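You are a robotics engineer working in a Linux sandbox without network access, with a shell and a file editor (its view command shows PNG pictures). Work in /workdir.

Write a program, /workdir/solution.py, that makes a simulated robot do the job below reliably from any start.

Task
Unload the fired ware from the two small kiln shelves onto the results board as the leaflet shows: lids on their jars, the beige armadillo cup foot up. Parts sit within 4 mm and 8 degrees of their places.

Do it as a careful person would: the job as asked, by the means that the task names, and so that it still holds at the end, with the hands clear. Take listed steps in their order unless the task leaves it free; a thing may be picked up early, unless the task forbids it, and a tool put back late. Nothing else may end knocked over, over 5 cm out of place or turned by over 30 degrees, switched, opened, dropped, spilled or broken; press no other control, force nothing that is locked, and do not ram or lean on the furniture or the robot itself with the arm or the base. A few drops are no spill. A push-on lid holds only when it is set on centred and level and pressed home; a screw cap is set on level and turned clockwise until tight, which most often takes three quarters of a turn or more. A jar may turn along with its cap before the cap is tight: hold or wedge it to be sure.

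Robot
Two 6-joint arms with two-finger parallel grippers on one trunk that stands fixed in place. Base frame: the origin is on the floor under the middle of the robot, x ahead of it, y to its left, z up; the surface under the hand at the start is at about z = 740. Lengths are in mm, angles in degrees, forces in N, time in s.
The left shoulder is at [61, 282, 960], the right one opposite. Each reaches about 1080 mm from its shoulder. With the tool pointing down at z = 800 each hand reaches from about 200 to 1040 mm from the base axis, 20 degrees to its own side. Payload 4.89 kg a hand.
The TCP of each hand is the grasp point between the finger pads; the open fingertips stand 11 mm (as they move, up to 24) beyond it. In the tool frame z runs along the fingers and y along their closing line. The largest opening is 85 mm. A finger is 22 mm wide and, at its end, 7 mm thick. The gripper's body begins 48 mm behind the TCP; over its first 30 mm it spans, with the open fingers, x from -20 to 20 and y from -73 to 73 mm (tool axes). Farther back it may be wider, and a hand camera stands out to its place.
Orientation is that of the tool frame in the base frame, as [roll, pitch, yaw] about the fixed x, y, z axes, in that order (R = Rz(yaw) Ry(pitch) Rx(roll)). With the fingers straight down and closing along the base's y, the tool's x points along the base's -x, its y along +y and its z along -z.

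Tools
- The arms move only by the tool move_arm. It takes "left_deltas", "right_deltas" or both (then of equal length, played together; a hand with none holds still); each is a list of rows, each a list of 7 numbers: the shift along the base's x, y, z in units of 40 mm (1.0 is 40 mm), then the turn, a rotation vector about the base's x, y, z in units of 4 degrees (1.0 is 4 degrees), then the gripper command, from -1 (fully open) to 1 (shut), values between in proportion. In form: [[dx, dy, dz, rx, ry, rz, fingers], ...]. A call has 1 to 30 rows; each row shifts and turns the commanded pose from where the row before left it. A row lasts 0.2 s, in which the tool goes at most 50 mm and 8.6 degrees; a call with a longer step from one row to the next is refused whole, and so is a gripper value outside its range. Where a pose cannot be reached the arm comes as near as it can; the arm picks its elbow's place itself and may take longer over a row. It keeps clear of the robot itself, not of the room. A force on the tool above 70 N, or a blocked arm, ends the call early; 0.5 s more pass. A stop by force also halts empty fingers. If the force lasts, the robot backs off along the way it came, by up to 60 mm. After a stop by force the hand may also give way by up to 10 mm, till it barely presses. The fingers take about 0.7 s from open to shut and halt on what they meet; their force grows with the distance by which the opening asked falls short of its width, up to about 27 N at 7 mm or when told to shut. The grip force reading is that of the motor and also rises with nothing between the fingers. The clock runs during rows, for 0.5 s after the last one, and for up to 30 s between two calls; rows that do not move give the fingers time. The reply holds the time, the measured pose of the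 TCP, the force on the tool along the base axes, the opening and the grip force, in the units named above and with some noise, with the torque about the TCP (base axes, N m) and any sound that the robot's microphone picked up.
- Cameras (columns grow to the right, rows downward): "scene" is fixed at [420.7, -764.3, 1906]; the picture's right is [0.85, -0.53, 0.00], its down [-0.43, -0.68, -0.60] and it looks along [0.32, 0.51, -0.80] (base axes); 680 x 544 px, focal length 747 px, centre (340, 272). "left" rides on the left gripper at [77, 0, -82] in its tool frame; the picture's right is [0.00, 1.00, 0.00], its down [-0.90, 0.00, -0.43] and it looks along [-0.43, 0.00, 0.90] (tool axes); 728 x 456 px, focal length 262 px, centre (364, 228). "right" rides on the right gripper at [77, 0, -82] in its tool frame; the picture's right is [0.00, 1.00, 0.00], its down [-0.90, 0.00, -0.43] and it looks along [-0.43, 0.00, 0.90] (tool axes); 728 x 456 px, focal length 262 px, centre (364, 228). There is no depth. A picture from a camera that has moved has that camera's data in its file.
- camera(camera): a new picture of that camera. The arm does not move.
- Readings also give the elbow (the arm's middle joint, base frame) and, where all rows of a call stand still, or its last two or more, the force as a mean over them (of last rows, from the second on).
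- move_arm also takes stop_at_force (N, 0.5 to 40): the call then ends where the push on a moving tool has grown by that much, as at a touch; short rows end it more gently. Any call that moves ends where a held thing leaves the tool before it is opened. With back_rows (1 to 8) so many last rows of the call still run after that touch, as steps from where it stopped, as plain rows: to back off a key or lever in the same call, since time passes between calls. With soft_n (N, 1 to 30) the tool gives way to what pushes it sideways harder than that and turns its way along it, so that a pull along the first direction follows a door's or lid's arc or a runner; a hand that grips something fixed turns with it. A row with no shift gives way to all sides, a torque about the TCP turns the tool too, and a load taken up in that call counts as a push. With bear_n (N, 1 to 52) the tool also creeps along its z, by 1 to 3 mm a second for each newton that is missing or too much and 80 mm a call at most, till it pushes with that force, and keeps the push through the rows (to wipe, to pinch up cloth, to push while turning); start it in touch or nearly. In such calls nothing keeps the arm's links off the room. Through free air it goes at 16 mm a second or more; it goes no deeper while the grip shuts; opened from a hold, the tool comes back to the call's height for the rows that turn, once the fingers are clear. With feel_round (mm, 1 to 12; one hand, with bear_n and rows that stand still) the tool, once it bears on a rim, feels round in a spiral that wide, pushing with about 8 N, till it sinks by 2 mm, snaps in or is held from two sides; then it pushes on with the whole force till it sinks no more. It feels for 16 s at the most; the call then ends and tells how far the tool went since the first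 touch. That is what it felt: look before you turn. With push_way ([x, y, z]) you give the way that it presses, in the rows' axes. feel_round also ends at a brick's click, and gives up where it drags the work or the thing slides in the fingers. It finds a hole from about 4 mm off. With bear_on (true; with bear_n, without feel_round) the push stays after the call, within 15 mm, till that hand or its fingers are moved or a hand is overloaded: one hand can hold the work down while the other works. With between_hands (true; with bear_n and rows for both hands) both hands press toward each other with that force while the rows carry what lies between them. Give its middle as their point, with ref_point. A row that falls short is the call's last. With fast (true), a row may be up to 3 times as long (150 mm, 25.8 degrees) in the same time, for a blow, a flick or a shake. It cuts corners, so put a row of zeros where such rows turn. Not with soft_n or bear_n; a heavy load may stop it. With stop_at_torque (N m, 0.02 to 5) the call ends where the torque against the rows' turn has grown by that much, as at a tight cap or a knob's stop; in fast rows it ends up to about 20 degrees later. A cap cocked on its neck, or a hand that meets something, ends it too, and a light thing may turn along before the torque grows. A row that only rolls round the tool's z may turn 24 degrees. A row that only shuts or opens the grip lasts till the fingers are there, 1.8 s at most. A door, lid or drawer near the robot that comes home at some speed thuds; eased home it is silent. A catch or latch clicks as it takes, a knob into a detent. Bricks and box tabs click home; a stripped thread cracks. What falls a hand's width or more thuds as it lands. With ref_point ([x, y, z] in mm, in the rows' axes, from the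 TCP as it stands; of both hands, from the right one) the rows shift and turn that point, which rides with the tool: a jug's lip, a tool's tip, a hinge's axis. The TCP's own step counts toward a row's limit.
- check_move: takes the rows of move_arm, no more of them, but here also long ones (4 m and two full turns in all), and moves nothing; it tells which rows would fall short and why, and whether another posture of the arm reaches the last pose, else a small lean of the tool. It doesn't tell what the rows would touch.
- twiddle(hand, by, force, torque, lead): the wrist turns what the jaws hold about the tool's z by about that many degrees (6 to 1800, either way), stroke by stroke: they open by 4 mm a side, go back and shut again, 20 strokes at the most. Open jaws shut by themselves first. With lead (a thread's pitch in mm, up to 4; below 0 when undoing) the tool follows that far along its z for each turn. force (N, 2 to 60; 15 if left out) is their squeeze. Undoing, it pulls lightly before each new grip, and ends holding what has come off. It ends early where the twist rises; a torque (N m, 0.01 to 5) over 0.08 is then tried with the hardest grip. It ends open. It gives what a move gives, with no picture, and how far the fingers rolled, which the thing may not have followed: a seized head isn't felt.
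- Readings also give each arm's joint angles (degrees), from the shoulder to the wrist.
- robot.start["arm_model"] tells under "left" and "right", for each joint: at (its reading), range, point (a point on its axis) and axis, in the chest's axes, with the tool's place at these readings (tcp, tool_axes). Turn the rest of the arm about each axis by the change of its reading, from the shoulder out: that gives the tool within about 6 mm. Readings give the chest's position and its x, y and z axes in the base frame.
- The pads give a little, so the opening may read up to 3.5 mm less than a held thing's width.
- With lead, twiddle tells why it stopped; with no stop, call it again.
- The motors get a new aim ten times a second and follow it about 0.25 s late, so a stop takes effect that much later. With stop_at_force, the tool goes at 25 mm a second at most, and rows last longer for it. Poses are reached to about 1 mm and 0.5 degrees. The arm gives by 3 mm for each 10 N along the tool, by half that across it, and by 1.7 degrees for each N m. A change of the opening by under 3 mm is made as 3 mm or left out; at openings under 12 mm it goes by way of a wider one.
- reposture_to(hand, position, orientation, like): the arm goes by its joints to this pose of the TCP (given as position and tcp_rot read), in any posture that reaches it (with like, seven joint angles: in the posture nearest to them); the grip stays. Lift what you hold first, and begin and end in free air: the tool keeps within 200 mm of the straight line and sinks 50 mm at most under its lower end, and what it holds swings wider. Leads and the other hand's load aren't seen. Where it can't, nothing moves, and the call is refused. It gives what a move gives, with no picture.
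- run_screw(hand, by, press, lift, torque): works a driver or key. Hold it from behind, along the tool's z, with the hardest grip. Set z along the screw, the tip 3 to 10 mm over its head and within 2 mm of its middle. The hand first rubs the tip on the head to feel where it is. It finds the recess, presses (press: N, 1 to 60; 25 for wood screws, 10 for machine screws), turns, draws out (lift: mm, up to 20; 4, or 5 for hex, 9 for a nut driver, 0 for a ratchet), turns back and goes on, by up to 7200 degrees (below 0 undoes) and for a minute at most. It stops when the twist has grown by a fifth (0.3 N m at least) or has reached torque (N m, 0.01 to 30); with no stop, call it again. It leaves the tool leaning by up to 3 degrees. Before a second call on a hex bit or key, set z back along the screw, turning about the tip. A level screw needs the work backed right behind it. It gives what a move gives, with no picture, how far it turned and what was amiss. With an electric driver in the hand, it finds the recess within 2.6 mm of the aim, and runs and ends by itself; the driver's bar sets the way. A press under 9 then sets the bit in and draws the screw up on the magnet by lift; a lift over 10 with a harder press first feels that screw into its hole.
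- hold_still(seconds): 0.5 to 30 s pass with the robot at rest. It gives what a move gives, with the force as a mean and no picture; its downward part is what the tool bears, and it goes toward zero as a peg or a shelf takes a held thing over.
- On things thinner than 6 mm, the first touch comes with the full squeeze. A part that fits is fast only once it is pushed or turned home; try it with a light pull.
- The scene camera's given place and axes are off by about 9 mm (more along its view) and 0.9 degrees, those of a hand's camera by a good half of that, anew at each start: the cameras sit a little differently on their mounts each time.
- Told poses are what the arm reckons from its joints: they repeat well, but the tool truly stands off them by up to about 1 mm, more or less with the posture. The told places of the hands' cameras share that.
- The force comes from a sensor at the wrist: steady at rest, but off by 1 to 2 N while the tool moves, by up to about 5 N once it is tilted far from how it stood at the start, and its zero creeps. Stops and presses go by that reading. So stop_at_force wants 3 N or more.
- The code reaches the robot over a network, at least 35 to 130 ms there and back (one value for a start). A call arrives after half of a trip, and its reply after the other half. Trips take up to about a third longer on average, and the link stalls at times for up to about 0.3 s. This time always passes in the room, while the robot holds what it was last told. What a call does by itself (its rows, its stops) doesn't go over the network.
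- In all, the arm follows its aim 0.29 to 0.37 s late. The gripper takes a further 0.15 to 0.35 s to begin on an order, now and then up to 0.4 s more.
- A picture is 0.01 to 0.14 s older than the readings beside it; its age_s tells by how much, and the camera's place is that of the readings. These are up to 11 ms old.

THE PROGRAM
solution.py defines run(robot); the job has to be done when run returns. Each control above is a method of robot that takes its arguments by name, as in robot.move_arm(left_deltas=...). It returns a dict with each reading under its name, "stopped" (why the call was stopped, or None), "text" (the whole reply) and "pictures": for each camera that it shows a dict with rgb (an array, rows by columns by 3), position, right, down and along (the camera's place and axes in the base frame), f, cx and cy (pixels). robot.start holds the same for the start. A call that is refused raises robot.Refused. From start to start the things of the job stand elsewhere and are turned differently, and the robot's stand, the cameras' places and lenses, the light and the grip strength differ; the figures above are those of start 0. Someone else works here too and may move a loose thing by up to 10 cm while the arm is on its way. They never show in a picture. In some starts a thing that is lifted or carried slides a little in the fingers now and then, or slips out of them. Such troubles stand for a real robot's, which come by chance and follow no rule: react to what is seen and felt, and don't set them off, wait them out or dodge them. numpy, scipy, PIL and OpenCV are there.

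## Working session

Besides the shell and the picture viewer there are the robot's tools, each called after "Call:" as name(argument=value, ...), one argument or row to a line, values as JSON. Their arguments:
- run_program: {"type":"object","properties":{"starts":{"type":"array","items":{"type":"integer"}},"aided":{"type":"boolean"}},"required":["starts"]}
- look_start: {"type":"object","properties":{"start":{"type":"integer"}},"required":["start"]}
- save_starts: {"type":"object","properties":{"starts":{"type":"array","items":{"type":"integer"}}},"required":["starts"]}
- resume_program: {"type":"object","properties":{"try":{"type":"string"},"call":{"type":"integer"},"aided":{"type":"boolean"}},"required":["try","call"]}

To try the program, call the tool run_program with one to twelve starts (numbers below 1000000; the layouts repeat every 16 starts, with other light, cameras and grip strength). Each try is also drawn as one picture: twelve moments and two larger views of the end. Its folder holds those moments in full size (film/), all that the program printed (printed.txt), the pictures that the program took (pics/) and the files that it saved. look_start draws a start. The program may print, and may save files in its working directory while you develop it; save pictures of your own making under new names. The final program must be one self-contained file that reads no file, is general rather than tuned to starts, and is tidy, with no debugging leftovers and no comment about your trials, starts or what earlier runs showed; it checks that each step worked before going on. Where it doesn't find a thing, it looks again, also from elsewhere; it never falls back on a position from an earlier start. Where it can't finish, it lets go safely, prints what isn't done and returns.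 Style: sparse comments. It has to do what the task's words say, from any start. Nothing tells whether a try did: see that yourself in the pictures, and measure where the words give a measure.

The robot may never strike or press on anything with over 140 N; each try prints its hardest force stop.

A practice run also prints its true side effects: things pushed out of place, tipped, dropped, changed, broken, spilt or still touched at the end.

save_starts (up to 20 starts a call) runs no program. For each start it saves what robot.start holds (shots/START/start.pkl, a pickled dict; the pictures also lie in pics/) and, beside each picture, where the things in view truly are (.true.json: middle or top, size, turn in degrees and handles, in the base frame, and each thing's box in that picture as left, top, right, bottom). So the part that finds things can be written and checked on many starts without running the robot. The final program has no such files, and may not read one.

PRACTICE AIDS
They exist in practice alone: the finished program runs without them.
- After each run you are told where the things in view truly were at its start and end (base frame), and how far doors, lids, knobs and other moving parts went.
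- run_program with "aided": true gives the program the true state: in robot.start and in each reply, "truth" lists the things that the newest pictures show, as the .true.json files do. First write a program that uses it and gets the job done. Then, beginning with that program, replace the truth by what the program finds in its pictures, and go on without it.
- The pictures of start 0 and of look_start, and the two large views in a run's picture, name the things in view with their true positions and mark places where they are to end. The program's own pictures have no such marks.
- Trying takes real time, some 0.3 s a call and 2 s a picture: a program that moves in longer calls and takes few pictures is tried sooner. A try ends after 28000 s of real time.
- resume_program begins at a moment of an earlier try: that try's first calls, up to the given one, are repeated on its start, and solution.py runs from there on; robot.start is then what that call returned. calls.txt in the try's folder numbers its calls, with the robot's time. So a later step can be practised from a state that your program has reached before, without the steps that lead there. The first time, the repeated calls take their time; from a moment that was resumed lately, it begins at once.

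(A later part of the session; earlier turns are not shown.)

Call:
run_program(
  starts=[1000,1001,1002,1003,1004,1005,1006,1007,1008,1009,1010,1011],
)

```text
start 1000: the program ran to its end; ended at 762 s after 355 calls; force stops 0; side effects: none; picture: runs/021_start1000/film.png
truly, at the start (base frame, mm): results board middle [854.0, 41.0, 763.0], turned -85.0 degrees; armadillo cup middle [792.0, -250.0, 787.0], turned -102.0 degrees; armadillo cup middle [836.0, 476.0, 787.0], turned -113.0 degrees; armadillo cup middle [703.0, 391.0, 787.0], turned -113.0 degrees; armadillo cup middle [880.0, -268.0, 787.0], turned -102.0 degrees; spice jar middle [878.0, 318.0, 792.0], turned -113.0 degrees; spice jar lid middle [854.0, -395.0, 781.0], turned 168.0 degrees; spice jar middle [978.0, -288.0, 792.0], turned -102.0 degrees; spice jar lid middle [791.0, 354.0, 781.0], turned 157.0 degrees; spice jar middle [952.0, -416.0, 792.0], turned -102.0 degrees; spice jar lid middle [753.0, 511.0, 781.0], turned 157.0 degrees; posy vase middle [928.0, 438.0, 806.0], turned -113.0 degrees; posy vase middle [916.0, -342.0, 806.0], turned -102.0 degrees; draw ring middle [766.0, -377.0, 772.0], turned -102.0 degrees; draw ring middle [769.0, 433.0, 772.0], turned -113.0 degrees; draw ring middle [823.0, -322.0, 772.0], turned -102.0 degrees
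truly, at the end (base frame, mm): results board middle [854.0, 41.0, 763.0], turned -85.0 degrees; armadillo cup middle [838.0, 160.0, 776.0], turned 104.0 degrees; armadillo cup middle [845.0, 80.0, 776.0], turned -122.0 degrees; armadillo cup middle [852.0, 0.0, 776.0], turned -120.0 degrees; armadillo cup middle [857.0, -79.0, 776.0], turned -18.0 degrees; spice jar middle [920.0, 126.0, 781.0], turned -132.0 degrees; spice jar lid middle [921.0, 126.0, 817.0], turned 103.0 degrees; spice jar middle [926.0, 46.0, 781.0], turned 17.0 degrees; spice jar lid middle [927.0, 45.0, 817.0], turned 129.0 degrees; spice jar middle [931.0, -34.0, 781.0], turned -7.0 degrees; spice jar lid middle [931.0, -34.0, 817.0], turned 108.0 degrees; posy vase middle [914.0, 207.0, 795.0], turned -123.0 degrees; posy vase middle [939.0, -114.0, 795.0], turned -76.0 degrees; draw ring middle [764.0, 198.0, 769.0], turned -62.0 degrees; draw ring middle [768.0, 141.0, 769.0], turned -102.0 degrees; draw ring middle [772.0, 83.0, 769.0], turned -105.0 degrees
cone pack: it has slipped
All the ware is in its place.

start 1001: the program ran to its end; ended at 731 s after 340 calls; force stops 0; side effects: none; picture: runs/021_start1001/film.png
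truly, at the start (base frame, mm): results board middle [854.0, 50.0, 763.0], turned -89.0 degrees; armadillo cup middle [743.0, -288.0, 787.0], turned -74.0 degrees; armadillo cup middle [827.0, 456.0, 787.0], turned -98.0 degrees; armadillo cup middle [719.0, 341.0, 787.0], turned -98.0 degrees; armadillo cup middle [830.0, -263.0, 787.0], turned -74.0 degrees; spice jar middle [907.0, 313.0, 792.0], turned -98.0 degrees; spice jar lid middle [866.0, -388.0, 781.0], turned -164.0 degrees; spice jar middle [926.0, -235.0, 792.0], turned -74.0 degrees; spice jar lid middle [813.0, 327.0, 781.0], turned 172.0 degrees; spice jar middle [962.0, -360.0, 792.0], turned -74.0 degrees; spice jar lid middle [738.0, 470.0, 781.0], turned 172.0 degrees; posy vase middle [926.0, 442.0, 806.0], turned -98.0 degrees; posy vase middle [896.0, -311.0, 806.0], turned -74.0 degrees; draw ring middle [780.0, -413.0, 772.0], turned -74.0 degrees; draw ring middle [773.0, 399.0, 772.0], turned -98.0 degrees; draw ring middle [805.0, -338.0, 772.0], turned -74.0 degrees
truly, at the end (base frame, mm): results board middle [854.0, 50.0, 763.0], turned -89.0 degrees; armadillo cup middle [847.0, 170.0, 776.0], turned 91.0 degrees; armadillo cup middle [848.0, 90.0, 776.0], turned -110.0 degrees; armadillo cup middle [849.0, 11.0, 776.0], turned -100.0 degrees; armadillo cup middle [850.0, -69.0, 776.0], turned -3.0 degrees; spice jar middle [925.0, 132.0, 781.0], turned -124.0 degrees; spice jar lid middle [926.0, 132.0, 817.0], turned 176.0 degrees; spice jar middle [926.0, 51.0, 781.0], turned 25.0 degrees; spice jar lid middle [927.0, 51.0, 817.0], turned 143.0 degrees; spice jar middle [926.0, -28.0, 781.0], turned 4.0 degrees; spice jar lid middle [927.0, -27.0, 817.0], turned 122.0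 degrees; posy vase middle [926.0, 212.0, 795.0], turned -113.0 degrees; posy vase middle [929.0, -108.0, 795.0], turned -38.0 degrees; draw ring middle [775.0, 215.0, 769.0], turned -17.0 degrees; draw ring middle [775.0, 156.0, 769.0], turned -97.0 degrees; draw ring middle [776.0, 99.0, 769.0], turned -77.0 degrees
All the ware is in its place.

start 1002: the program ran to its end; ended at 754 s after 341 calls; force stops 0; side effects: none; picture: runs/021_start1002/film.png
truly, at the start (base frame, mm): results board middle [833.0, -76.0, 763.0], turned -94.0 degrees; armadillo cup middle [711.0, -390.0, 787.0], turned -85.0 degrees; armadillo cup middle [859.0, 348.0, 787.0], turned -82.0 degrees; armadillo cup middle [788.0, 207.0, 787.0], turned -82.0 degrees; armadillo cup middle [801.0, -382.0, 787.0], turned -85.0 degrees; spice jar middle [976.0, 233.0, 792.0], turned -82.0 degrees; spice jar lid middle [812.0, -511.0, 781.0], turned -175.0 degrees; spice jar middle [900.0, -373.0, 792.0], turned -85.0 degrees; spice jar lid middle [882.0, 220.0, 781.0], turned -172.0 degrees; spice jar middle [912.0, -503.0, 792.0], turned -85.0 degrees; spice jar lid middle [770.0, 336.0, 781.0], turned -172.0 degrees; posy vase middle [958.0, 362.0, 806.0], turned -82.0 degrees; posy vase middle [856.0, -442.0, 806.0], turned -85.0 degrees; draw ring middle [722.0, -519.0, 772.0], turned -85.0 degrees; draw ring middle [824.0, 278.0, 772.0], turned -82.0 degrees; draw ring middle [762.0, -451.0, 772.0], turned -85.0 degrees
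truly, at the end (base frame, mm): results board middle [833.0, -76.0, 763.0], turned -94.0 degrees; armadillo cup middle [835.0, 45.0, 776.0], turned 70.0 degrees; armadillo cup middle [830.0, -37.0, 776.0], turned -92.0 degrees; armadillo cup middle [824.0, -116.0, 776.0], turned -134.0 degrees; armadillo cup middle [819.0, -195.0, 776.0], turned 93.0 degrees; spice jar middle [909.0, -2.0, 781.0], turned -103.0 degrees; spice jar lid middle [910.0, -2.0, 817.0], turned -140.0 degrees; spice jar middle [904.0, -81.0, 781.0], turned 40.0 degrees; spice jar lid middle [904.0, -81.0, 817.0], turned 154.0 degrees; spice jar middle [901.0, -161.0, 781.0], turned -86.0 degrees; spice jar lid middle [902.0, -161.0, 817.0], turned -149.0 degrees; posy vase middle [916.0, 80.0, 795.0], turned -119.0 degrees; posy vase middle [896.0, -241.0, 795.0], turned -74.0 degrees; draw ring middle [766.0, 93.0, 769.0], turned -32.0 degrees; draw ring middle [762.0, 36.0, 769.0], turned -74.0 degrees; draw ring middle [759.0, -22.0, 769.0], turned -82.0 degrees
All the ware is in its place.

start 1003: the program ran to its end; ended at 728 s after 336 calls; force stops 0; side effects: none; picture: runs/021_start1003/film.png
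truly, at the start (base frame, mm): results board middle [796.0, -67.0, 763.0], turned -89.0 degrees; armadillo cup middle [824.0, -353.0, 787.0], turned -107.0 degrees; armadillo cup middle [867.0, 387.0, 787.0], turned -102.0 degrees; armadillo cup middle [751.0, 279.0, 787.0], turned -102.0 degrees; armadillo cup middle [910.0, -379.0, 787.0], turned -107.0 degrees; spice jar middle [937.0, 239.0, 792.0], turned -102.0 degrees; spice jar lid middle [872.0, -504.0, 781.0], turned 163.0 degrees; spice jar middle [1006.0, -408.0, 792.0], turned -107.0 degrees; spice jar lid middle [844.0, 259.0, 781.0], turned 168.0 degrees; spice jar middle [968.0, -533.0, 792.0], turned -107.0 degrees; spice jar lid middle [779.0, 406.0, 781.0], turned 168.0 degrees; posy vase middle [964.0, 366.0, 806.0], turned -102.0 degrees; posy vase middle [939.0, -456.0, 806.0], turned -107.0 degrees; draw ring middle [786.0, -478.0, 772.0], turned -107.0 degrees; draw ring middle [809.0, 333.0, 772.0], turned -102.0 degrees; draw ring middle [848.0, -429.0, 772.0], turned -107.0 degrees
truly, at the end (base frame, mm): results board middle [796.0, -67.0, 763.0], turned -89.0 degrees; armadillo cup middle [786.0, 53.0, 776.0], turned -96.0 degrees; armadillo cup middle [789.0, -27.0, 776.0], turned -115.0 degrees; armadillo cup middle [791.0, -107.0, 776.0], turned -101.0 degrees; armadillo cup middle [793.0, -187.0, 776.0], turned 105.0 degrees; spice jar middle [865.0, 15.0, 781.0], turned -116.0 degrees; spice jar lid middle [866.0, 15.0, 817.0], turned -165.0 degrees; spice jar middle [867.0, -64.0, 781.0], turned -179.0 degrees; spice jar lid middle [868.0, -65.0, 817.0], turned 134.0 degrees; spice jar middle [870.0, -144.0, 781.0], turned -122.0 degrees; spice jar lid middle [870.0,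 -145.0, 817.0], turned 116.0 degrees; posy vase middle [864.0, 95.0, 795.0], turned -112.0 degrees; posy vase middle [872.0, -226.0, 795.0], turned -93.0 degrees; draw ring middle [714.0, 96.0, 769.0], turned -90.0 degrees; draw ring middle [715.0, 38.0, 769.0], turned -82.0 degrees; draw ring middle [716.0, -20.0, 769.0], turned -102.0 degrees
yellow ring: the fingers missed it
All the ware is in its place.

start 1004: the program ran to its end; ended at 763 s after 349 calls; force stops 0; side effects: none; picture: runs/021_start1004/film.png
truly, at the start (base frame, mm): results board middle [859.0, -84.0, 763.0], turned -85.0 degrees; armadillo cup middle [782.0, -427.0, 787.0], turned -78.0 degrees; armadillo cup middle [831.0, 334.0, 787.0], turned -101.0 degrees; armadillo cup middle [717.0, 224.0, 787.0], turned -101.0 degrees; armadillo cup middle [871.0, -408.0, 787.0], turned -78.0 degrees; spice jar middle [903.0, 187.0, 792.0], turned -101.0 degrees; spice jar lid middle [897.0, -536.0, 781.0], turned -168.0 degrees; spice jar middle [968.0, -388.0, 792.0], turned -78.0 degrees; spice jar lid middle [810.0, 205.0, 781.0], turned 169.0 degrees; spice jar middle [995.0, -515.0, 792.0], turned -78.0 degrees; spice jar lid middle [743.0, 352.0, 781.0], turned 169.0 degrees; posy vase middle [929.0, 314.0, 806.0], turned -101.0 degrees; posy vase middle [933.0, -462.0, 806.0], turned -78.0 degrees; draw ring middle [809.0, -554.0, 772.0], turned -78.0 degrees; draw ring middle [774.0, 279.0, 772.0], turned -101.0 degrees; draw ring middle [840.0, -481.0, 772.0], turned -78.0 degrees
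truly, at the end (base frame, mm): results board middle [859.0, -84.0, 763.0], turned -85.0 degrees; armadillo cup middle [843.0, 35.0, 776.0], turned 70.0 degrees; armadillo cup middle [850.0, -44.0, 776.0], turned -100.0 degrees; armadillo cup middle [857.0, -125.0, 776.0], turned -141.0 degrees; armadillo cup middle [864.0, -204.0, 776.0], turned 129.0 degrees; spice jar middle [924.0, 1.0, 781.0], turned -124.0 degrees; spice jar lid middle [924.0, 1.0, 817.0], turned -82.0 degrees; spice jar middle [931.0, -78.0, 781.0], turned 28.0 degrees; spice jar lid middle [931.0, -79.0, 817.0], turned 131.0 degrees; spice jar middle [938.0, -160.0, 781.0], turned -79.0 degrees; spice jar lid middle [937.0, -159.0, 817.0], turned 114.0 degrees; posy vase middle [918.0, 81.0, 795.0], turned -136.0 degrees; posy vase middle [945.0, -239.0, 795.0], turned -64.0 degrees; draw ring middle [769.0, 73.0, 769.0], turned -50.0 degrees; draw ring middle [773.0, 16.0, 769.0], turned -83.0 degrees; draw ring middle [778.0, -42.0, 769.0], turned -65.0 degrees
amber lid: it is not where it was
All the ware is in its place.

start 1005: the program ran to its end; ended at 708 s after 331 calls; force stops 0; side effects: none; picture: runs/021_start1005/film.png
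truly, at the start (base frame, mm): results board middle [811.0, -12.0, 763.0], turned -100.0 degrees; armadillo cup middle [815.0, -315.0, 787.0], turned -96.0 degrees; armadillo cup middle [821.0, 438.0, 787.0], turned -85.0 degrees; armadillo cup middle [743.0, 301.0, 787.0], turned -85.0 degrees; armadillo cup middle [905.0, -325.0, 787.0], turned -96.0 degrees; spice jar middle [932.0, 318.0, 792.0], turned -85.0 degrees; spice jar lid middle [891.0, -454.0, 781.0], turned 174.0 degrees; spice jar middle [1004.0, -336.0, 792.0], turned -96.0 degrees; spice jar lid middle [837.0, 309.0, 781.0], turned -175.0 degrees; spice jar middle [990.0, -465.0, 792.0], turned -96.0 degrees; spice jar lid middle [731.0, 430.0, 781.0], turned -175.0 degrees; posy vase middle [920.0, 447.0, 806.0], turned -85.0 degrees; posy vase middle [947.0, -395.0, 806.0], turned -96.0 degrees; draw ring middle [801.0, -445.0, 772.0], turned -96.0 degrees; draw ring middle [782.0, 370.0, 772.0], turned -85.0 degrees; draw ring middle [853.0, -385.0, 772.0], turned -96.0 degrees
truly, at the end (base frame, mm): results board middle [811.0, -12.0, 763.0], turned -100.0 degrees; armadillo cup middle [827.0, 108.0, 776.0], turned -72.0 degrees; armadillo cup middle [812.0, 29.0, 776.0], turned -110.0 degrees; armadillo cup middle [797.0, -49.0, 776.0], turned -96.0 degrees; armadillo cup middle [782.0, -130.0, 776.0], turned 150.0 degrees; spice jar middle [896.0, 53.0, 781.0], turned -113.0 degrees; spice jar lid middle [896.0, 53.0, 817.0], turned -146.0 degrees; spice jar middle [880.0, -24.0, 781.0], turned -39.0 degrees; spice jar lid middle [881.0, -25.0, 817.0], turned 147.0 degrees; spice jar middle [865.0, -104.0, 781.0], turned -122.0 degrees; spice jar lid middle [865.0, -103.0, 817.0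], turned 136.0 degrees; posy vase middle [911.0, 133.0, 795.0], turned -105.0 degrees; posy vase middle [853.0, -183.0, 795.0], turned -91.0 degrees; draw ring middle [764.0, 165.0, 769.0], turned -41.0 degrees; draw ring middle [753.0, 108.0, 769.0], turned -89.0 degrees; draw ring middle [742.0, 50.0, 769.0], turned -103.0 degrees
green cup: it is not where it was
All the ware is in its place.

start 1006: the program ran to its end; ended at 673 s after 323 calls; force stops 0; side effects: none; picture: runs/021_start1006/film.png
truly, at the start (base frame, mm): results board middle [796.0, 2.0, 763.0], turned -91.0 degrees; armadillo cup middle [808.0, -346.0, 787.0], turned -71.0 degrees; armadillo cup middle [814.0, 399.0, 787.0], turned -88.0 degrees; armadillo cup middle [728.0, 266.0, 787.0], turned -88.0 degrees; armadillo cup middle [893.0, -318.0, 787.0], turned -71.0 degrees; spice jar middle [918.0, 273.0, 792.0], turned -88.0 degrees; spice jar lid middle [935.0, -441.0, 781.0], turned -161.0 degrees; spice jar middle [988.0, -286.0, 792.0], turned -71.0 degrees; spice jar lid middle [823.0, 270.0, 781.0], turned -178.0 degrees; spice jar middle [1030.0, -409.0, 792.0], turned -71.0 degrees; spice jar lid middle [724.0, 396.0, 781.0], turned -178.0 degrees; posy vase middle [914.0, 403.0, 806.0], turned -88.0 degrees; posy vase middle [962.0, -363.0, 806.0], turned -71.0 degrees; draw ring middle [850.0, -470.0, 772.0], turned -71.0 degrees; draw ring middle [771.0, 333.0, 772.0], turned -88.0 degrees; draw ring middle [872.0, -394.0, 772.0], turned -71.0 degrees
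truly, at the end (base frame, mm): results board middle [796.0, 2.0, 763.0], turned -91.0 degrees; armadillo cup middle [792.0, 123.0, 776.0], turned 76.0 degrees; armadillo cup middle [792.0, 42.0, 776.0], turned -101.0 degrees; armadillo cup middle [789.0, -37.0, 776.0], turned -92.0 degrees; armadillo cup middle [787.0, -118.0, 776.0], turned -23.0 degrees; spice jar middle [869.0, 81.0, 781.0], turned -102.0 degrees; spice jar lid middle [870.0, 82.0, 817.0], turned -84.0 degrees; spice jar middle [867.0, 2.0, 781.0], turned 56.0 degrees; spice jar lid middle [868.0, 2.0, 817.0], turned 156.0 degrees; spice jar middle [865.0, -79.0, 781.0], turned -103.0 degrees; spice jar lid middle [866.0, -79.0, 817.0], turned 136.0 degrees; posy vase middle [871.0, 162.0, 795.0], turned -104.0 degrees; posy vase middle [865.0, -159.0, 795.0], turned -64.0 degrees; draw ring middle [721.0, 169.0, 769.0], turned -13.0 degrees; draw ring middle [720.0, 111.0, 769.0], turned -80.0 degrees; draw ring middle [719.0, 52.0, 769.0], turned -70.0 degrees
All the ware is in its place.

start 1007: the program ran to its end; ended at 724 s after 326 calls; force stops 0; side effects: none; picture: runs/021_start1007/film.png
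truly, at the start (base frame, mm): results board middle [828.0, 41.0, 763.0], turned -90.0 degrees; armadillo cup middle [780.0, -249.0, 787.0], turned -82.0 degrees; armadillo cup middle [790.0, 460.0, 787.0], turned -95.0 degrees; armadillo cup middle [690.0, 337.0, 787.0], turned -95.0 degrees; armadillo cup middle [869.0, -236.0, 787.0], turned -82.0 degrees; spice jar middle [879.0, 322.0, 792.0], turned -95.0 degrees; spice jar lid middle [888.0, -365.0, 781.0], turned -172.0 degrees; spice jar middle [968.0, -222.0, 792.0], turned -82.0 degrees; spice jar lid middle [784.0, 330.0, 781.0], turned 175.0 degrees; spice jar middle [987.0, -350.0, 792.0], turned -82.0 degrees; spice jar lid middle [700.0, 467.0, 781.0], turned 175.0 degrees; posy vase middle [889.0, 452.0, 806.0], turned -95.0 degrees; posy vase middle [928.0, -293.0, 806.0], turned -82.0 degrees; draw ring middle [799.0, -378.0, 772.0], turned -82.0 degrees; draw ring middle [740.0, 398.0, 772.0], turned -95.0 degrees; draw ring middle [834.0, -307.0, 772.0], turned -82.0 degrees
truly, at the end (base frame, mm): results board middle [828.0, 41.0, 763.0], turned -90.0 degrees; armadillo cup middle [823.0, 162.0, 776.0], turned 86.0 degrees; armadillo cup middle [822.0, 81.0, 776.0], turned -113.0 degrees; armadillo cup middle [821.0, 0.0, 776.0], turned -101.0 degrees; armadillo cup middle [822.0, -78.0, 776.0], turned -15.0 degrees; spice jar middle [901.0, 121.0, 781.0], turned -110.0 degrees; spice jar lid middle [901.0, 121.0, 817.0], turned -133.0 degrees; spice jar middle [900.0, 42.0, 781.0], turned 35.0 degrees; spice jar lid middle [900.0, 42.0, 817.0], turned 142.0 degrees; spice jar middle [900.0, -39.0, 781.0], turned 14.0 degrees; spice jar lid middle [901.0, -39.0, 817.0], turned 124.0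 degrees; posy vase middle [901.0, 201.0, 795.0], turned -110.0 degrees; posy vase middle [900.0, -120.0, 795.0], turned -79.0 degrees; draw ring middle [752.0, 206.0, 769.0], turned -36.0 degrees; draw ring middle [750.0, 148.0, 769.0], turned -92.0 degrees; draw ring middle [750.0, 91.0, 769.0], turned -85.0 degrees
All the ware is in its place.

start 1008: the program ran to its end; ended at 732 s after 343 calls; force stops 0; side effects: none; picture: runs/021_start1008/film.png
truly, at the start (base frame, mm): results board middle [867.0, -39.0, 763.0], turned -90.0 degrees; armadillo cup middle [802.0, -357.0, 787.0], turned -85.0 degrees; armadillo cup middle [876.0, 361.0, 787.0], turned -92.0 degrees; armadillo cup middle [782.0, 234.0, 787.0], turned -92.0 degrees; armadillo cup middle [892.0, -349.0, 787.0], turned -85.0 degrees; spice jar middle [971.0, 228.0, 792.0], turned -92.0 degrees; spice jar lid middle [904.0, -478.0, 781.0], turned -175.0 degrees; spice jar middle [992.0, -339.0, 792.0], turned -85.0 degrees; spice jar lid middle [876.0, 231.0, 781.0], turned 178.0 degrees; spice jar middle [1004.0, -469.0, 792.0], turned -85.0 degrees; spice jar lid middle [786.0, 364.0, 781.0], turned 178.0 degrees; posy vase middle [976.0, 357.0, 806.0], turned -92.0 degrees; posy vase middle [948.0, -409.0, 806.0], turned -85.0 degrees; draw ring middle [814.0, -486.0, 772.0], turned -85.0 degrees; draw ring middle [829.0, 298.0, 772.0], turned -92.0 degrees; draw ring middle [853.0, -417.0, 772.0], turned -85.0 degrees
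truly, at the end (base frame, mm): results board middle [867.0, -39.0, 763.0], turned -90.0 degrees; armadillo cup middle [859.0, 80.0, 776.0], turned -3.0 degrees; armadillo cup middle [861.0, 1.0, 776.0], turned -95.0 degrees; armadillo cup middle [861.0, -79.0, 776.0], turned -143.0 degrees; armadillo cup middle [861.0, -159.0, 776.0], turned 49.0 degrees; spice jar middle [938.0, 42.0, 781.0], turned -119.0 degrees; spice jar lid middle [938.0, 41.0, 817.0], turned -138.0 degrees; spice jar middle [937.0, -38.0, 781.0], turned 33.0 degrees; spice jar lid middle [937.0, -38.0, 817.0], turned 142.0 degrees; spice jar middle [938.0, -119.0, 781.0], turned 10.0 degrees; spice jar lid middle [939.0, -119.0, 817.0], turned -176.0 degrees; posy vase middle [938.0, 122.0, 795.0], turned -113.0 degrees; posy vase middle [940.0, -200.0, 795.0], turned -66.0 degrees; draw ring middle [789.0, 124.0, 769.0], turned -35.0 degrees; draw ring middle [788.0, 67.0, 769.0], turned -84.0 degrees; draw ring middle [788.0, 10.0, 769.0], turned -81.0 degrees
All the ware is in its place.

start 1009: the program ran to its end; ended at 702 s after 324 calls; force stops 0; side effects: none; picture: runs/021_start1009/film.png
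truly, at the start (base frame, mm): results board middle [812.0, -52.0, 763.0], turned -94.0 degrees; armadillo cup middle [830.0, -360.0, 787.0], turned -80.0 degrees; armadillo cup middle [841.0, 371.0, 787.0], turned -93.0 degrees; armadillo cup middle [745.0, 245.0, 787.0], turned -93.0 degrees; armadillo cup middle [919.0, -344.0, 787.0], turned -80.0 degrees; spice jar middle [935.0, 236.0, 792.0], turned -93.0 degrees; spice jar lid middle [941.0, -472.0, 781.0], turned -170.0 degrees; spice jar middle [1017.0, -327.0, 792.0], turned -80.0 degrees; spice jar lid middle [840.0, 241.0, 781.0], turned 177.0 degrees; spice jar middle [1040.0, -455.0, 792.0], turned -80.0 degrees; spice jar lid middle [751.0, 375.0, 781.0], turned 177.0 degrees; posy vase middle [941.0, 366.0, 806.0], turned -93.0 degrees; posy vase middle [979.0, -399.0, 806.0], turned -80.0 degrees; draw ring middle [853.0, -488.0, 772.0], turned -80.0 degrees; draw ring middle [793.0, 308.0, 772.0], turned -93.0 degrees; draw ring middle [886.0, -416.0, 772.0], turned -80.0 degrees
truly, at the end (base frame, mm): results board middle [812.0, -52.0, 763.0], turned -94.0 degrees; armadillo cup middle [815.0, 68.0, 776.0], turned 2.0 degrees; armadillo cup middle [810.0, -12.0, 776.0], turned -97.0 degrees; armadillo cup middle [803.0, -91.0, 776.0], turned -102.0 degrees; armadillo cup middle [797.0, -170.0, 776.0], turned 61.0 degrees; spice jar middle [891.0, 22.0, 781.0], turned -121.0 degrees; spice jar lid middle [891.0, 22.0, 817.0], turned -133.0 degrees; spice jar middle [884.0, -55.0, 781.0], turned 50.0 degrees; spice jar lid middle [884.0, -55.0, 817.0], turned 140.0 degrees; spice jar middle [878.0, -138.0, 781.0], turned -114.0 degrees; spice jar lid middle [878.0, -138.0, 817.0], turned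 128.0 degrees; posy vase middle [897.0, 102.0, 795.0], turned -109.0 degrees; posy vase middle [872.0, -218.0, 795.0], turned -93.0 degrees; draw ring middle [749.0, 118.0, 769.0], turned -67.0 degrees; draw ring middle [743.0, 61.0, 769.0], turned -91.0 degrees; draw ring middle [738.0, 4.0, 769.0], turned -85.0 degrees
All the ware is in its place.

start 1010: the program ran to its end; ended at 761 s after 354 calls; force stops 0; side effects: none; picture: runs/021_start1010/film.png
truly, at the start (base frame, mm): results board middle [839.0, 44.0, 763.0], turned -98.0 degrees; armadillo cup middle [762.0, -255.0, 787.0], turned -86.0 degrees; armadillo cup middle [934.0, 463.0, 787.0], turned -93.0 degrees; armadillo cup middle [836.0, 339.0, 787.0], turned -93.0 degrees; armadillo cup middle [852.0, -248.0, 787.0], turned -86.0 degrees; spice jar middle [1026.0, 328.0, 792.0], turned -93.0 degrees; spice jar lid middle [862.0, -378.0, 781.0], turned -176.0 degrees; spice jar middle [951.0, -240.0, 792.0], turned -86.0 degrees; spice jar lid middle [931.0, 333.0, 781.0], turned 177.0 degrees; spice jar middle [961.0, -370.0, 792.0], turned -86.0 degrees; spice jar lid middle [844.0, 468.0, 781.0], turned 177.0 degrees; posy vase middle [1034.0, 457.0, 806.0], turned -93.0 degrees; posy vase middle [906.0, -309.0, 806.0], turned -86.0 degrees; draw ring middle [772.0, -385.0, 772.0], turned -86.0 degrees; draw ring middle [885.0, 401.0, 772.0], turned -93.0 degrees; draw ring middle [812.0, -316.0, 772.0], turned -86.0 degrees
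truly, at the end (base frame, mm): results board middle [839.0, 44.0, 763.0], turned -98.0 degrees; armadillo cup middle [850.0, 164.0, 776.0], turned -2.0 degrees; armadillo cup middle [839.0, 84.0, 776.0], turned -110.0 degrees; armadillo cup middle [827.0, 5.0, 776.0], turned -107.0 degrees; armadillo cup middle [816.0, -74.0, 776.0], turned 0.0 degrees; spice jar middle [921.0, 112.0, 781.0], turned -91.0 degrees; spice jar lid middle [922.0, 113.0, 817.0], turned 179.0 degrees; spice jar middle [911.0, 34.0, 781.0], turned 14.0 degrees; spice jar lid middle [912.0, 34.0, 817.0], turned 142.0 degrees; spice jar middle [899.0, -45.0, 781.0], turned 8.0 degrees; spice jar lid middle [899.0, -45.0, 817.0], turned 133.0 degrees; posy vase middle [934.0, 193.0, 795.0], turned -93.0 degrees; posy vase middle [889.0, -125.0, 795.0], turned -79.0 degrees; draw ring middle [786.0, 218.0, 769.0], turned -42.0 degrees; draw ring middle [777.0, 160.0, 769.0], turned -102.0 degrees; draw ring middle [769.0, 104.0, 769.0], turned -96.0 degrees
green cup: it has slipped
All the ware is in its place.

start 1011: the program ran to its end; ended at 701 s after 322 calls; force stops 0; side effects: none; picture: runs/021_start1011/film.png
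truly, at the start (base frame, mm): results board middle [787.0, -17.0, 763.0], turned -102.0 degrees; armadillo cup middle [702.0, -304.0, 787.0], turned -88.0 degrees; armadillo cup middle [790.0, 437.0, 787.0], turned -93.0 degrees; armadillo cup middle [693.0, 312.0, 787.0], turned -93.0 degrees; armadillo cup middle [792.0, -301.0, 787.0], turned -88.0 degrees; spice jar middle [882.0, 301.0, 792.0], turned -93.0 degrees; spice jar lid middle [796.0, -431.0, 781.0], turned -178.0 degrees; spice jar middle [892.0, -298.0, 792.0], turned -88.0 degrees; spice jar lid middle [788.0, 307.0, 781.0], turned 177.0 degrees; spice jar middle [896.0, -427.0, 792.0], turned -88.0 degrees; spice jar lid middle [700.0, 441.0, 781.0], turned 177.0 degrees; posy vase middle [889.0, 431.0, 806.0], turned -93.0 degrees; posy vase middle [844.0, -364.0, 806.0], turned -88.0 degrees; draw ring middle [706.0, -434.0, 772.0], turned -88.0 degrees; draw ring middle [741.0, 374.0, 772.0], turned -93.0 degrees; draw ring middle [749.0, -367.0, 772.0], turned -88.0 degrees
truly, at the end (base frame, mm): results board middle [787.0, -17.0, 763.0], turned -102.0 degrees; armadillo cup middle [804.0, 102.0, 776.0], turned 77.0 degrees; armadillo cup middle [789.0, 24.0, 776.0], turned -122.0 degrees; armadillo cup middle [774.0, -55.0, 776.0], turned -110.0 degrees; armadillo cup middle [757.0, -133.0, 776.0], turned 143.0 degrees; spice jar middle [874.0, 47.0, 781.0], turned -114.0 degrees; spice jar lid middle [875.0, 47.0, 817.0], turned -84.0 degrees; spice jar middle [857.0, -32.0, 781.0], turned 65.0 degrees; spice jar lid middle [857.0, -31.0, 817.0], turned 139.0 degrees; spice jar middle [841.0, -110.0, 781.0], turned -111.0 degrees; spice jar lid middle [842.0, -111.0, 817.0],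 turned 130.0 degrees; posy vase middle [891.0, 125.0, 795.0], turned -113.0 degrees; posy vase middle [826.0, -190.0, 795.0], turned -93.0 degrees; draw ring middle [744.0, 160.0, 769.0], turned -48.0 degrees; draw ring middle [732.0, 104.0, 769.0], turned -99.0 degrees; draw ring middle [721.0, 47.0, 769.0], turned -102.0 degrees
All the ware is in its place.
```

```bash
cd /workdir; cmp solution.py tmp/release_v8.py && echo same; ls runs/021_start1000/pics | tail -8; cat runs/021_start1000/pics/$(ls runs/021_start1000/pics | grep json | tail -1) | head -c 600; echo
cat > dev/endsheet.py <<'E'
import sys,glob,json,cv2,numpy as np
ims=[]
for d in sys.argv[1:]:
    f=sorted(glob.glob(f'/workdir/runs/{d}/pics/*right.png'))[-2]
    im=cv2.imread(f); im=(255*(im/255)**.75).astype('u1')[20:330,110:620].copy()
    cv2.putText(im,d[4:],(4,16),0,.55,(0,255,255),2); ims.append(im)
while len(ims)%3: ims.append(ims[0]*0)
cv2.imwrite('/workdir/tmp/m.png',np.vstack([np.hstack(ims[i:i+3]) for i in range(0,len(ims),3)]))
E
python3 dev/endsheet.py $(ls runs | grep ^021)
```

```text
same
391_left.json
391_left.png
393_left.json
393_left.png
396_right.json
396_right.png
399_right.json
399_right.png
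{"position": [705.6, -73.9, 1003.1], "right": [-0.0002, -1.0, 0.006], "down": [-0.9414, -0.0018, -0.3374], "along": [0.3374, -0.0056, -0.9414], "f": 261.8, "cx": 364.0, "cy": 228.0, "age_s": 0.023}
```

View /workdir/tmp/m.png

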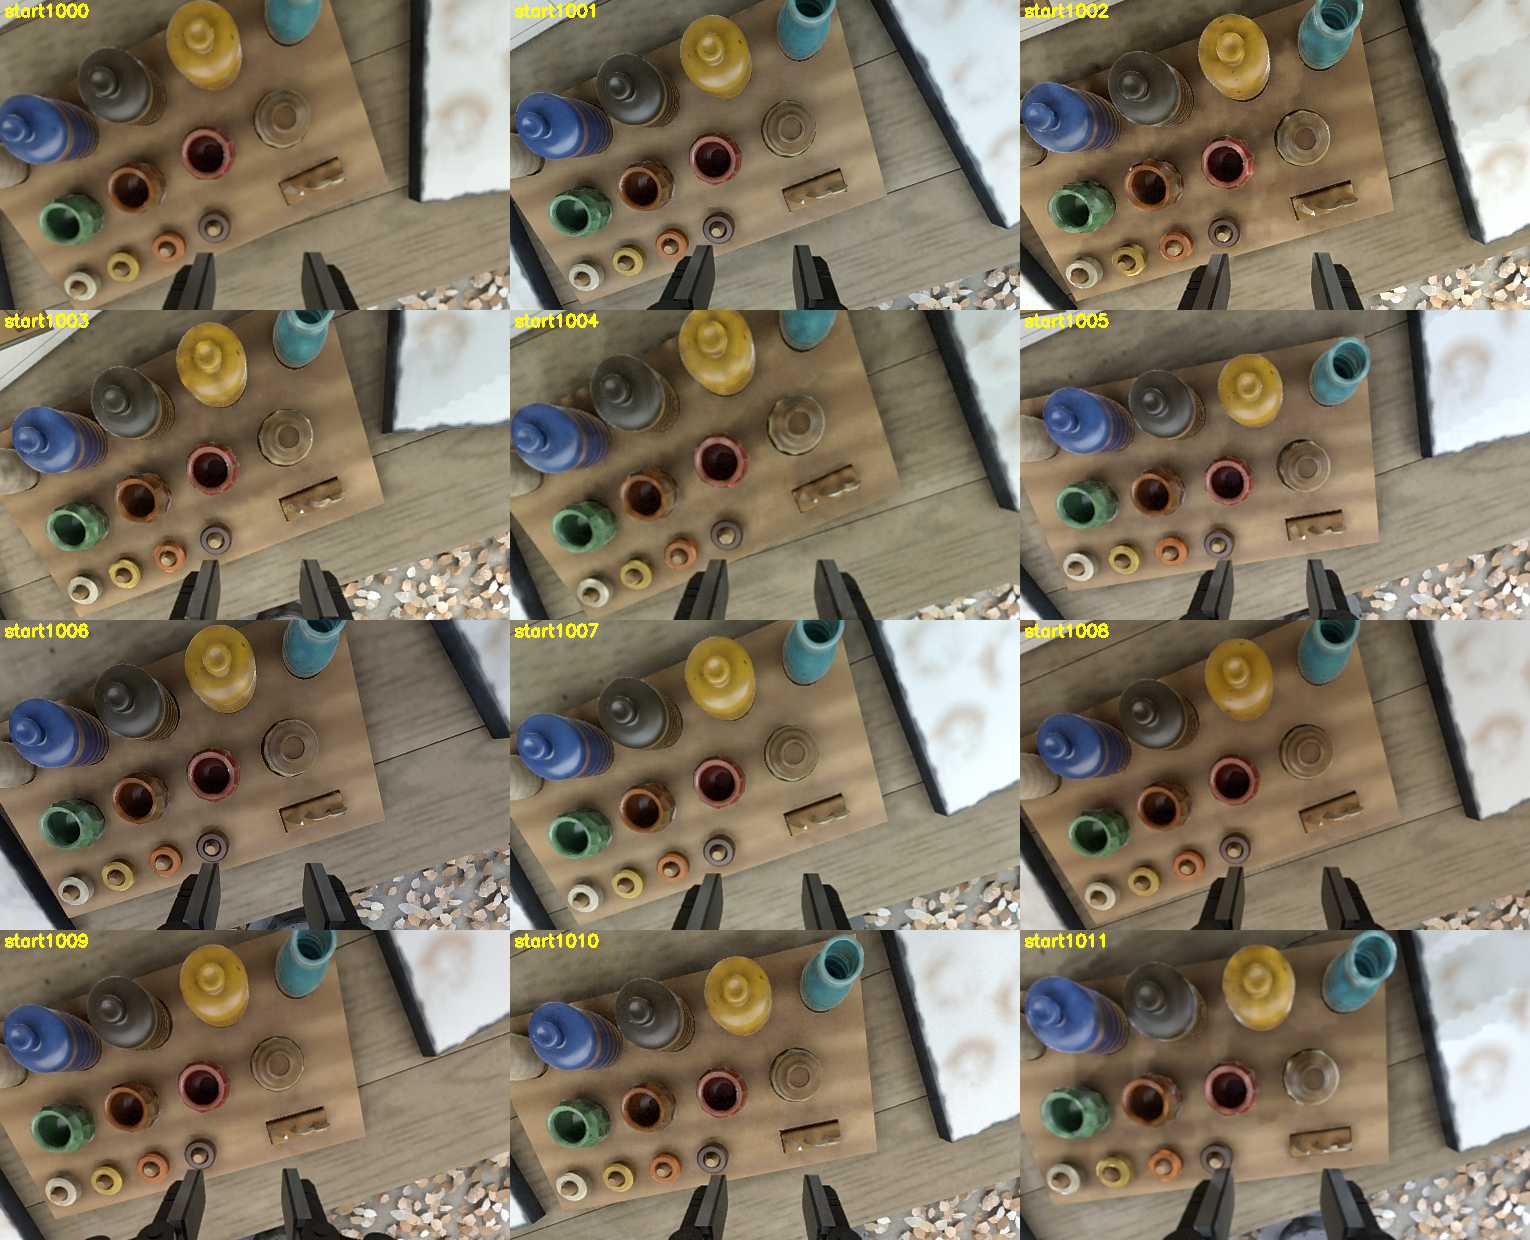

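```bash
cd /workdir && cmp solution.py tmp/release_v8.py && echo same && python3 -m py_compile solution.py && echo compiles && wc -l solution.py && grep -nE "open\(|pickle|np\.load|imread|imwrite|truth|\.json" solution.py; ls runs | tail -3; ls runs/021 | head -20; grep -n "#" solution.py | head -40
```

```text
same
compiles
1700 solution.py
021_start1009
021_start1010
021_start1011
94:# The pads meet a shape at this height and width, go up to `depth` past it and stay between `low` and `high`.
292:# In the leaflet's order: name, shape, tint (see View.tint) and place on the board (across, along, height).
801:        if self.shape is PACK and len(sights) > 1:  # but for the cones, its empty slot looks much like it
1041:# Tool poses in a part's frame that differ only by a turn about the part's axis.
1095:# A place to set a part down, with both hands' costs of each grasp there and the cost of going on from it.
1167:# Views for setting up a camera: ahead of and beside the board's middle, height, heading and lean.
1170:# A lid goes on edge first: its tilt, and the shift toward the wall and the height of its skirt's lowest point.
1180:    # Moving about
1218:    # Finding things
1337:    # Choosing a way
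1408:    # Picking and placing
1585:    # The job
1605:            for give in (0, 3.5, 7, 10.5):  # in a tight spot the fingers may stop short of their depthls: cannot access 'runs/021': No such file or directory
```

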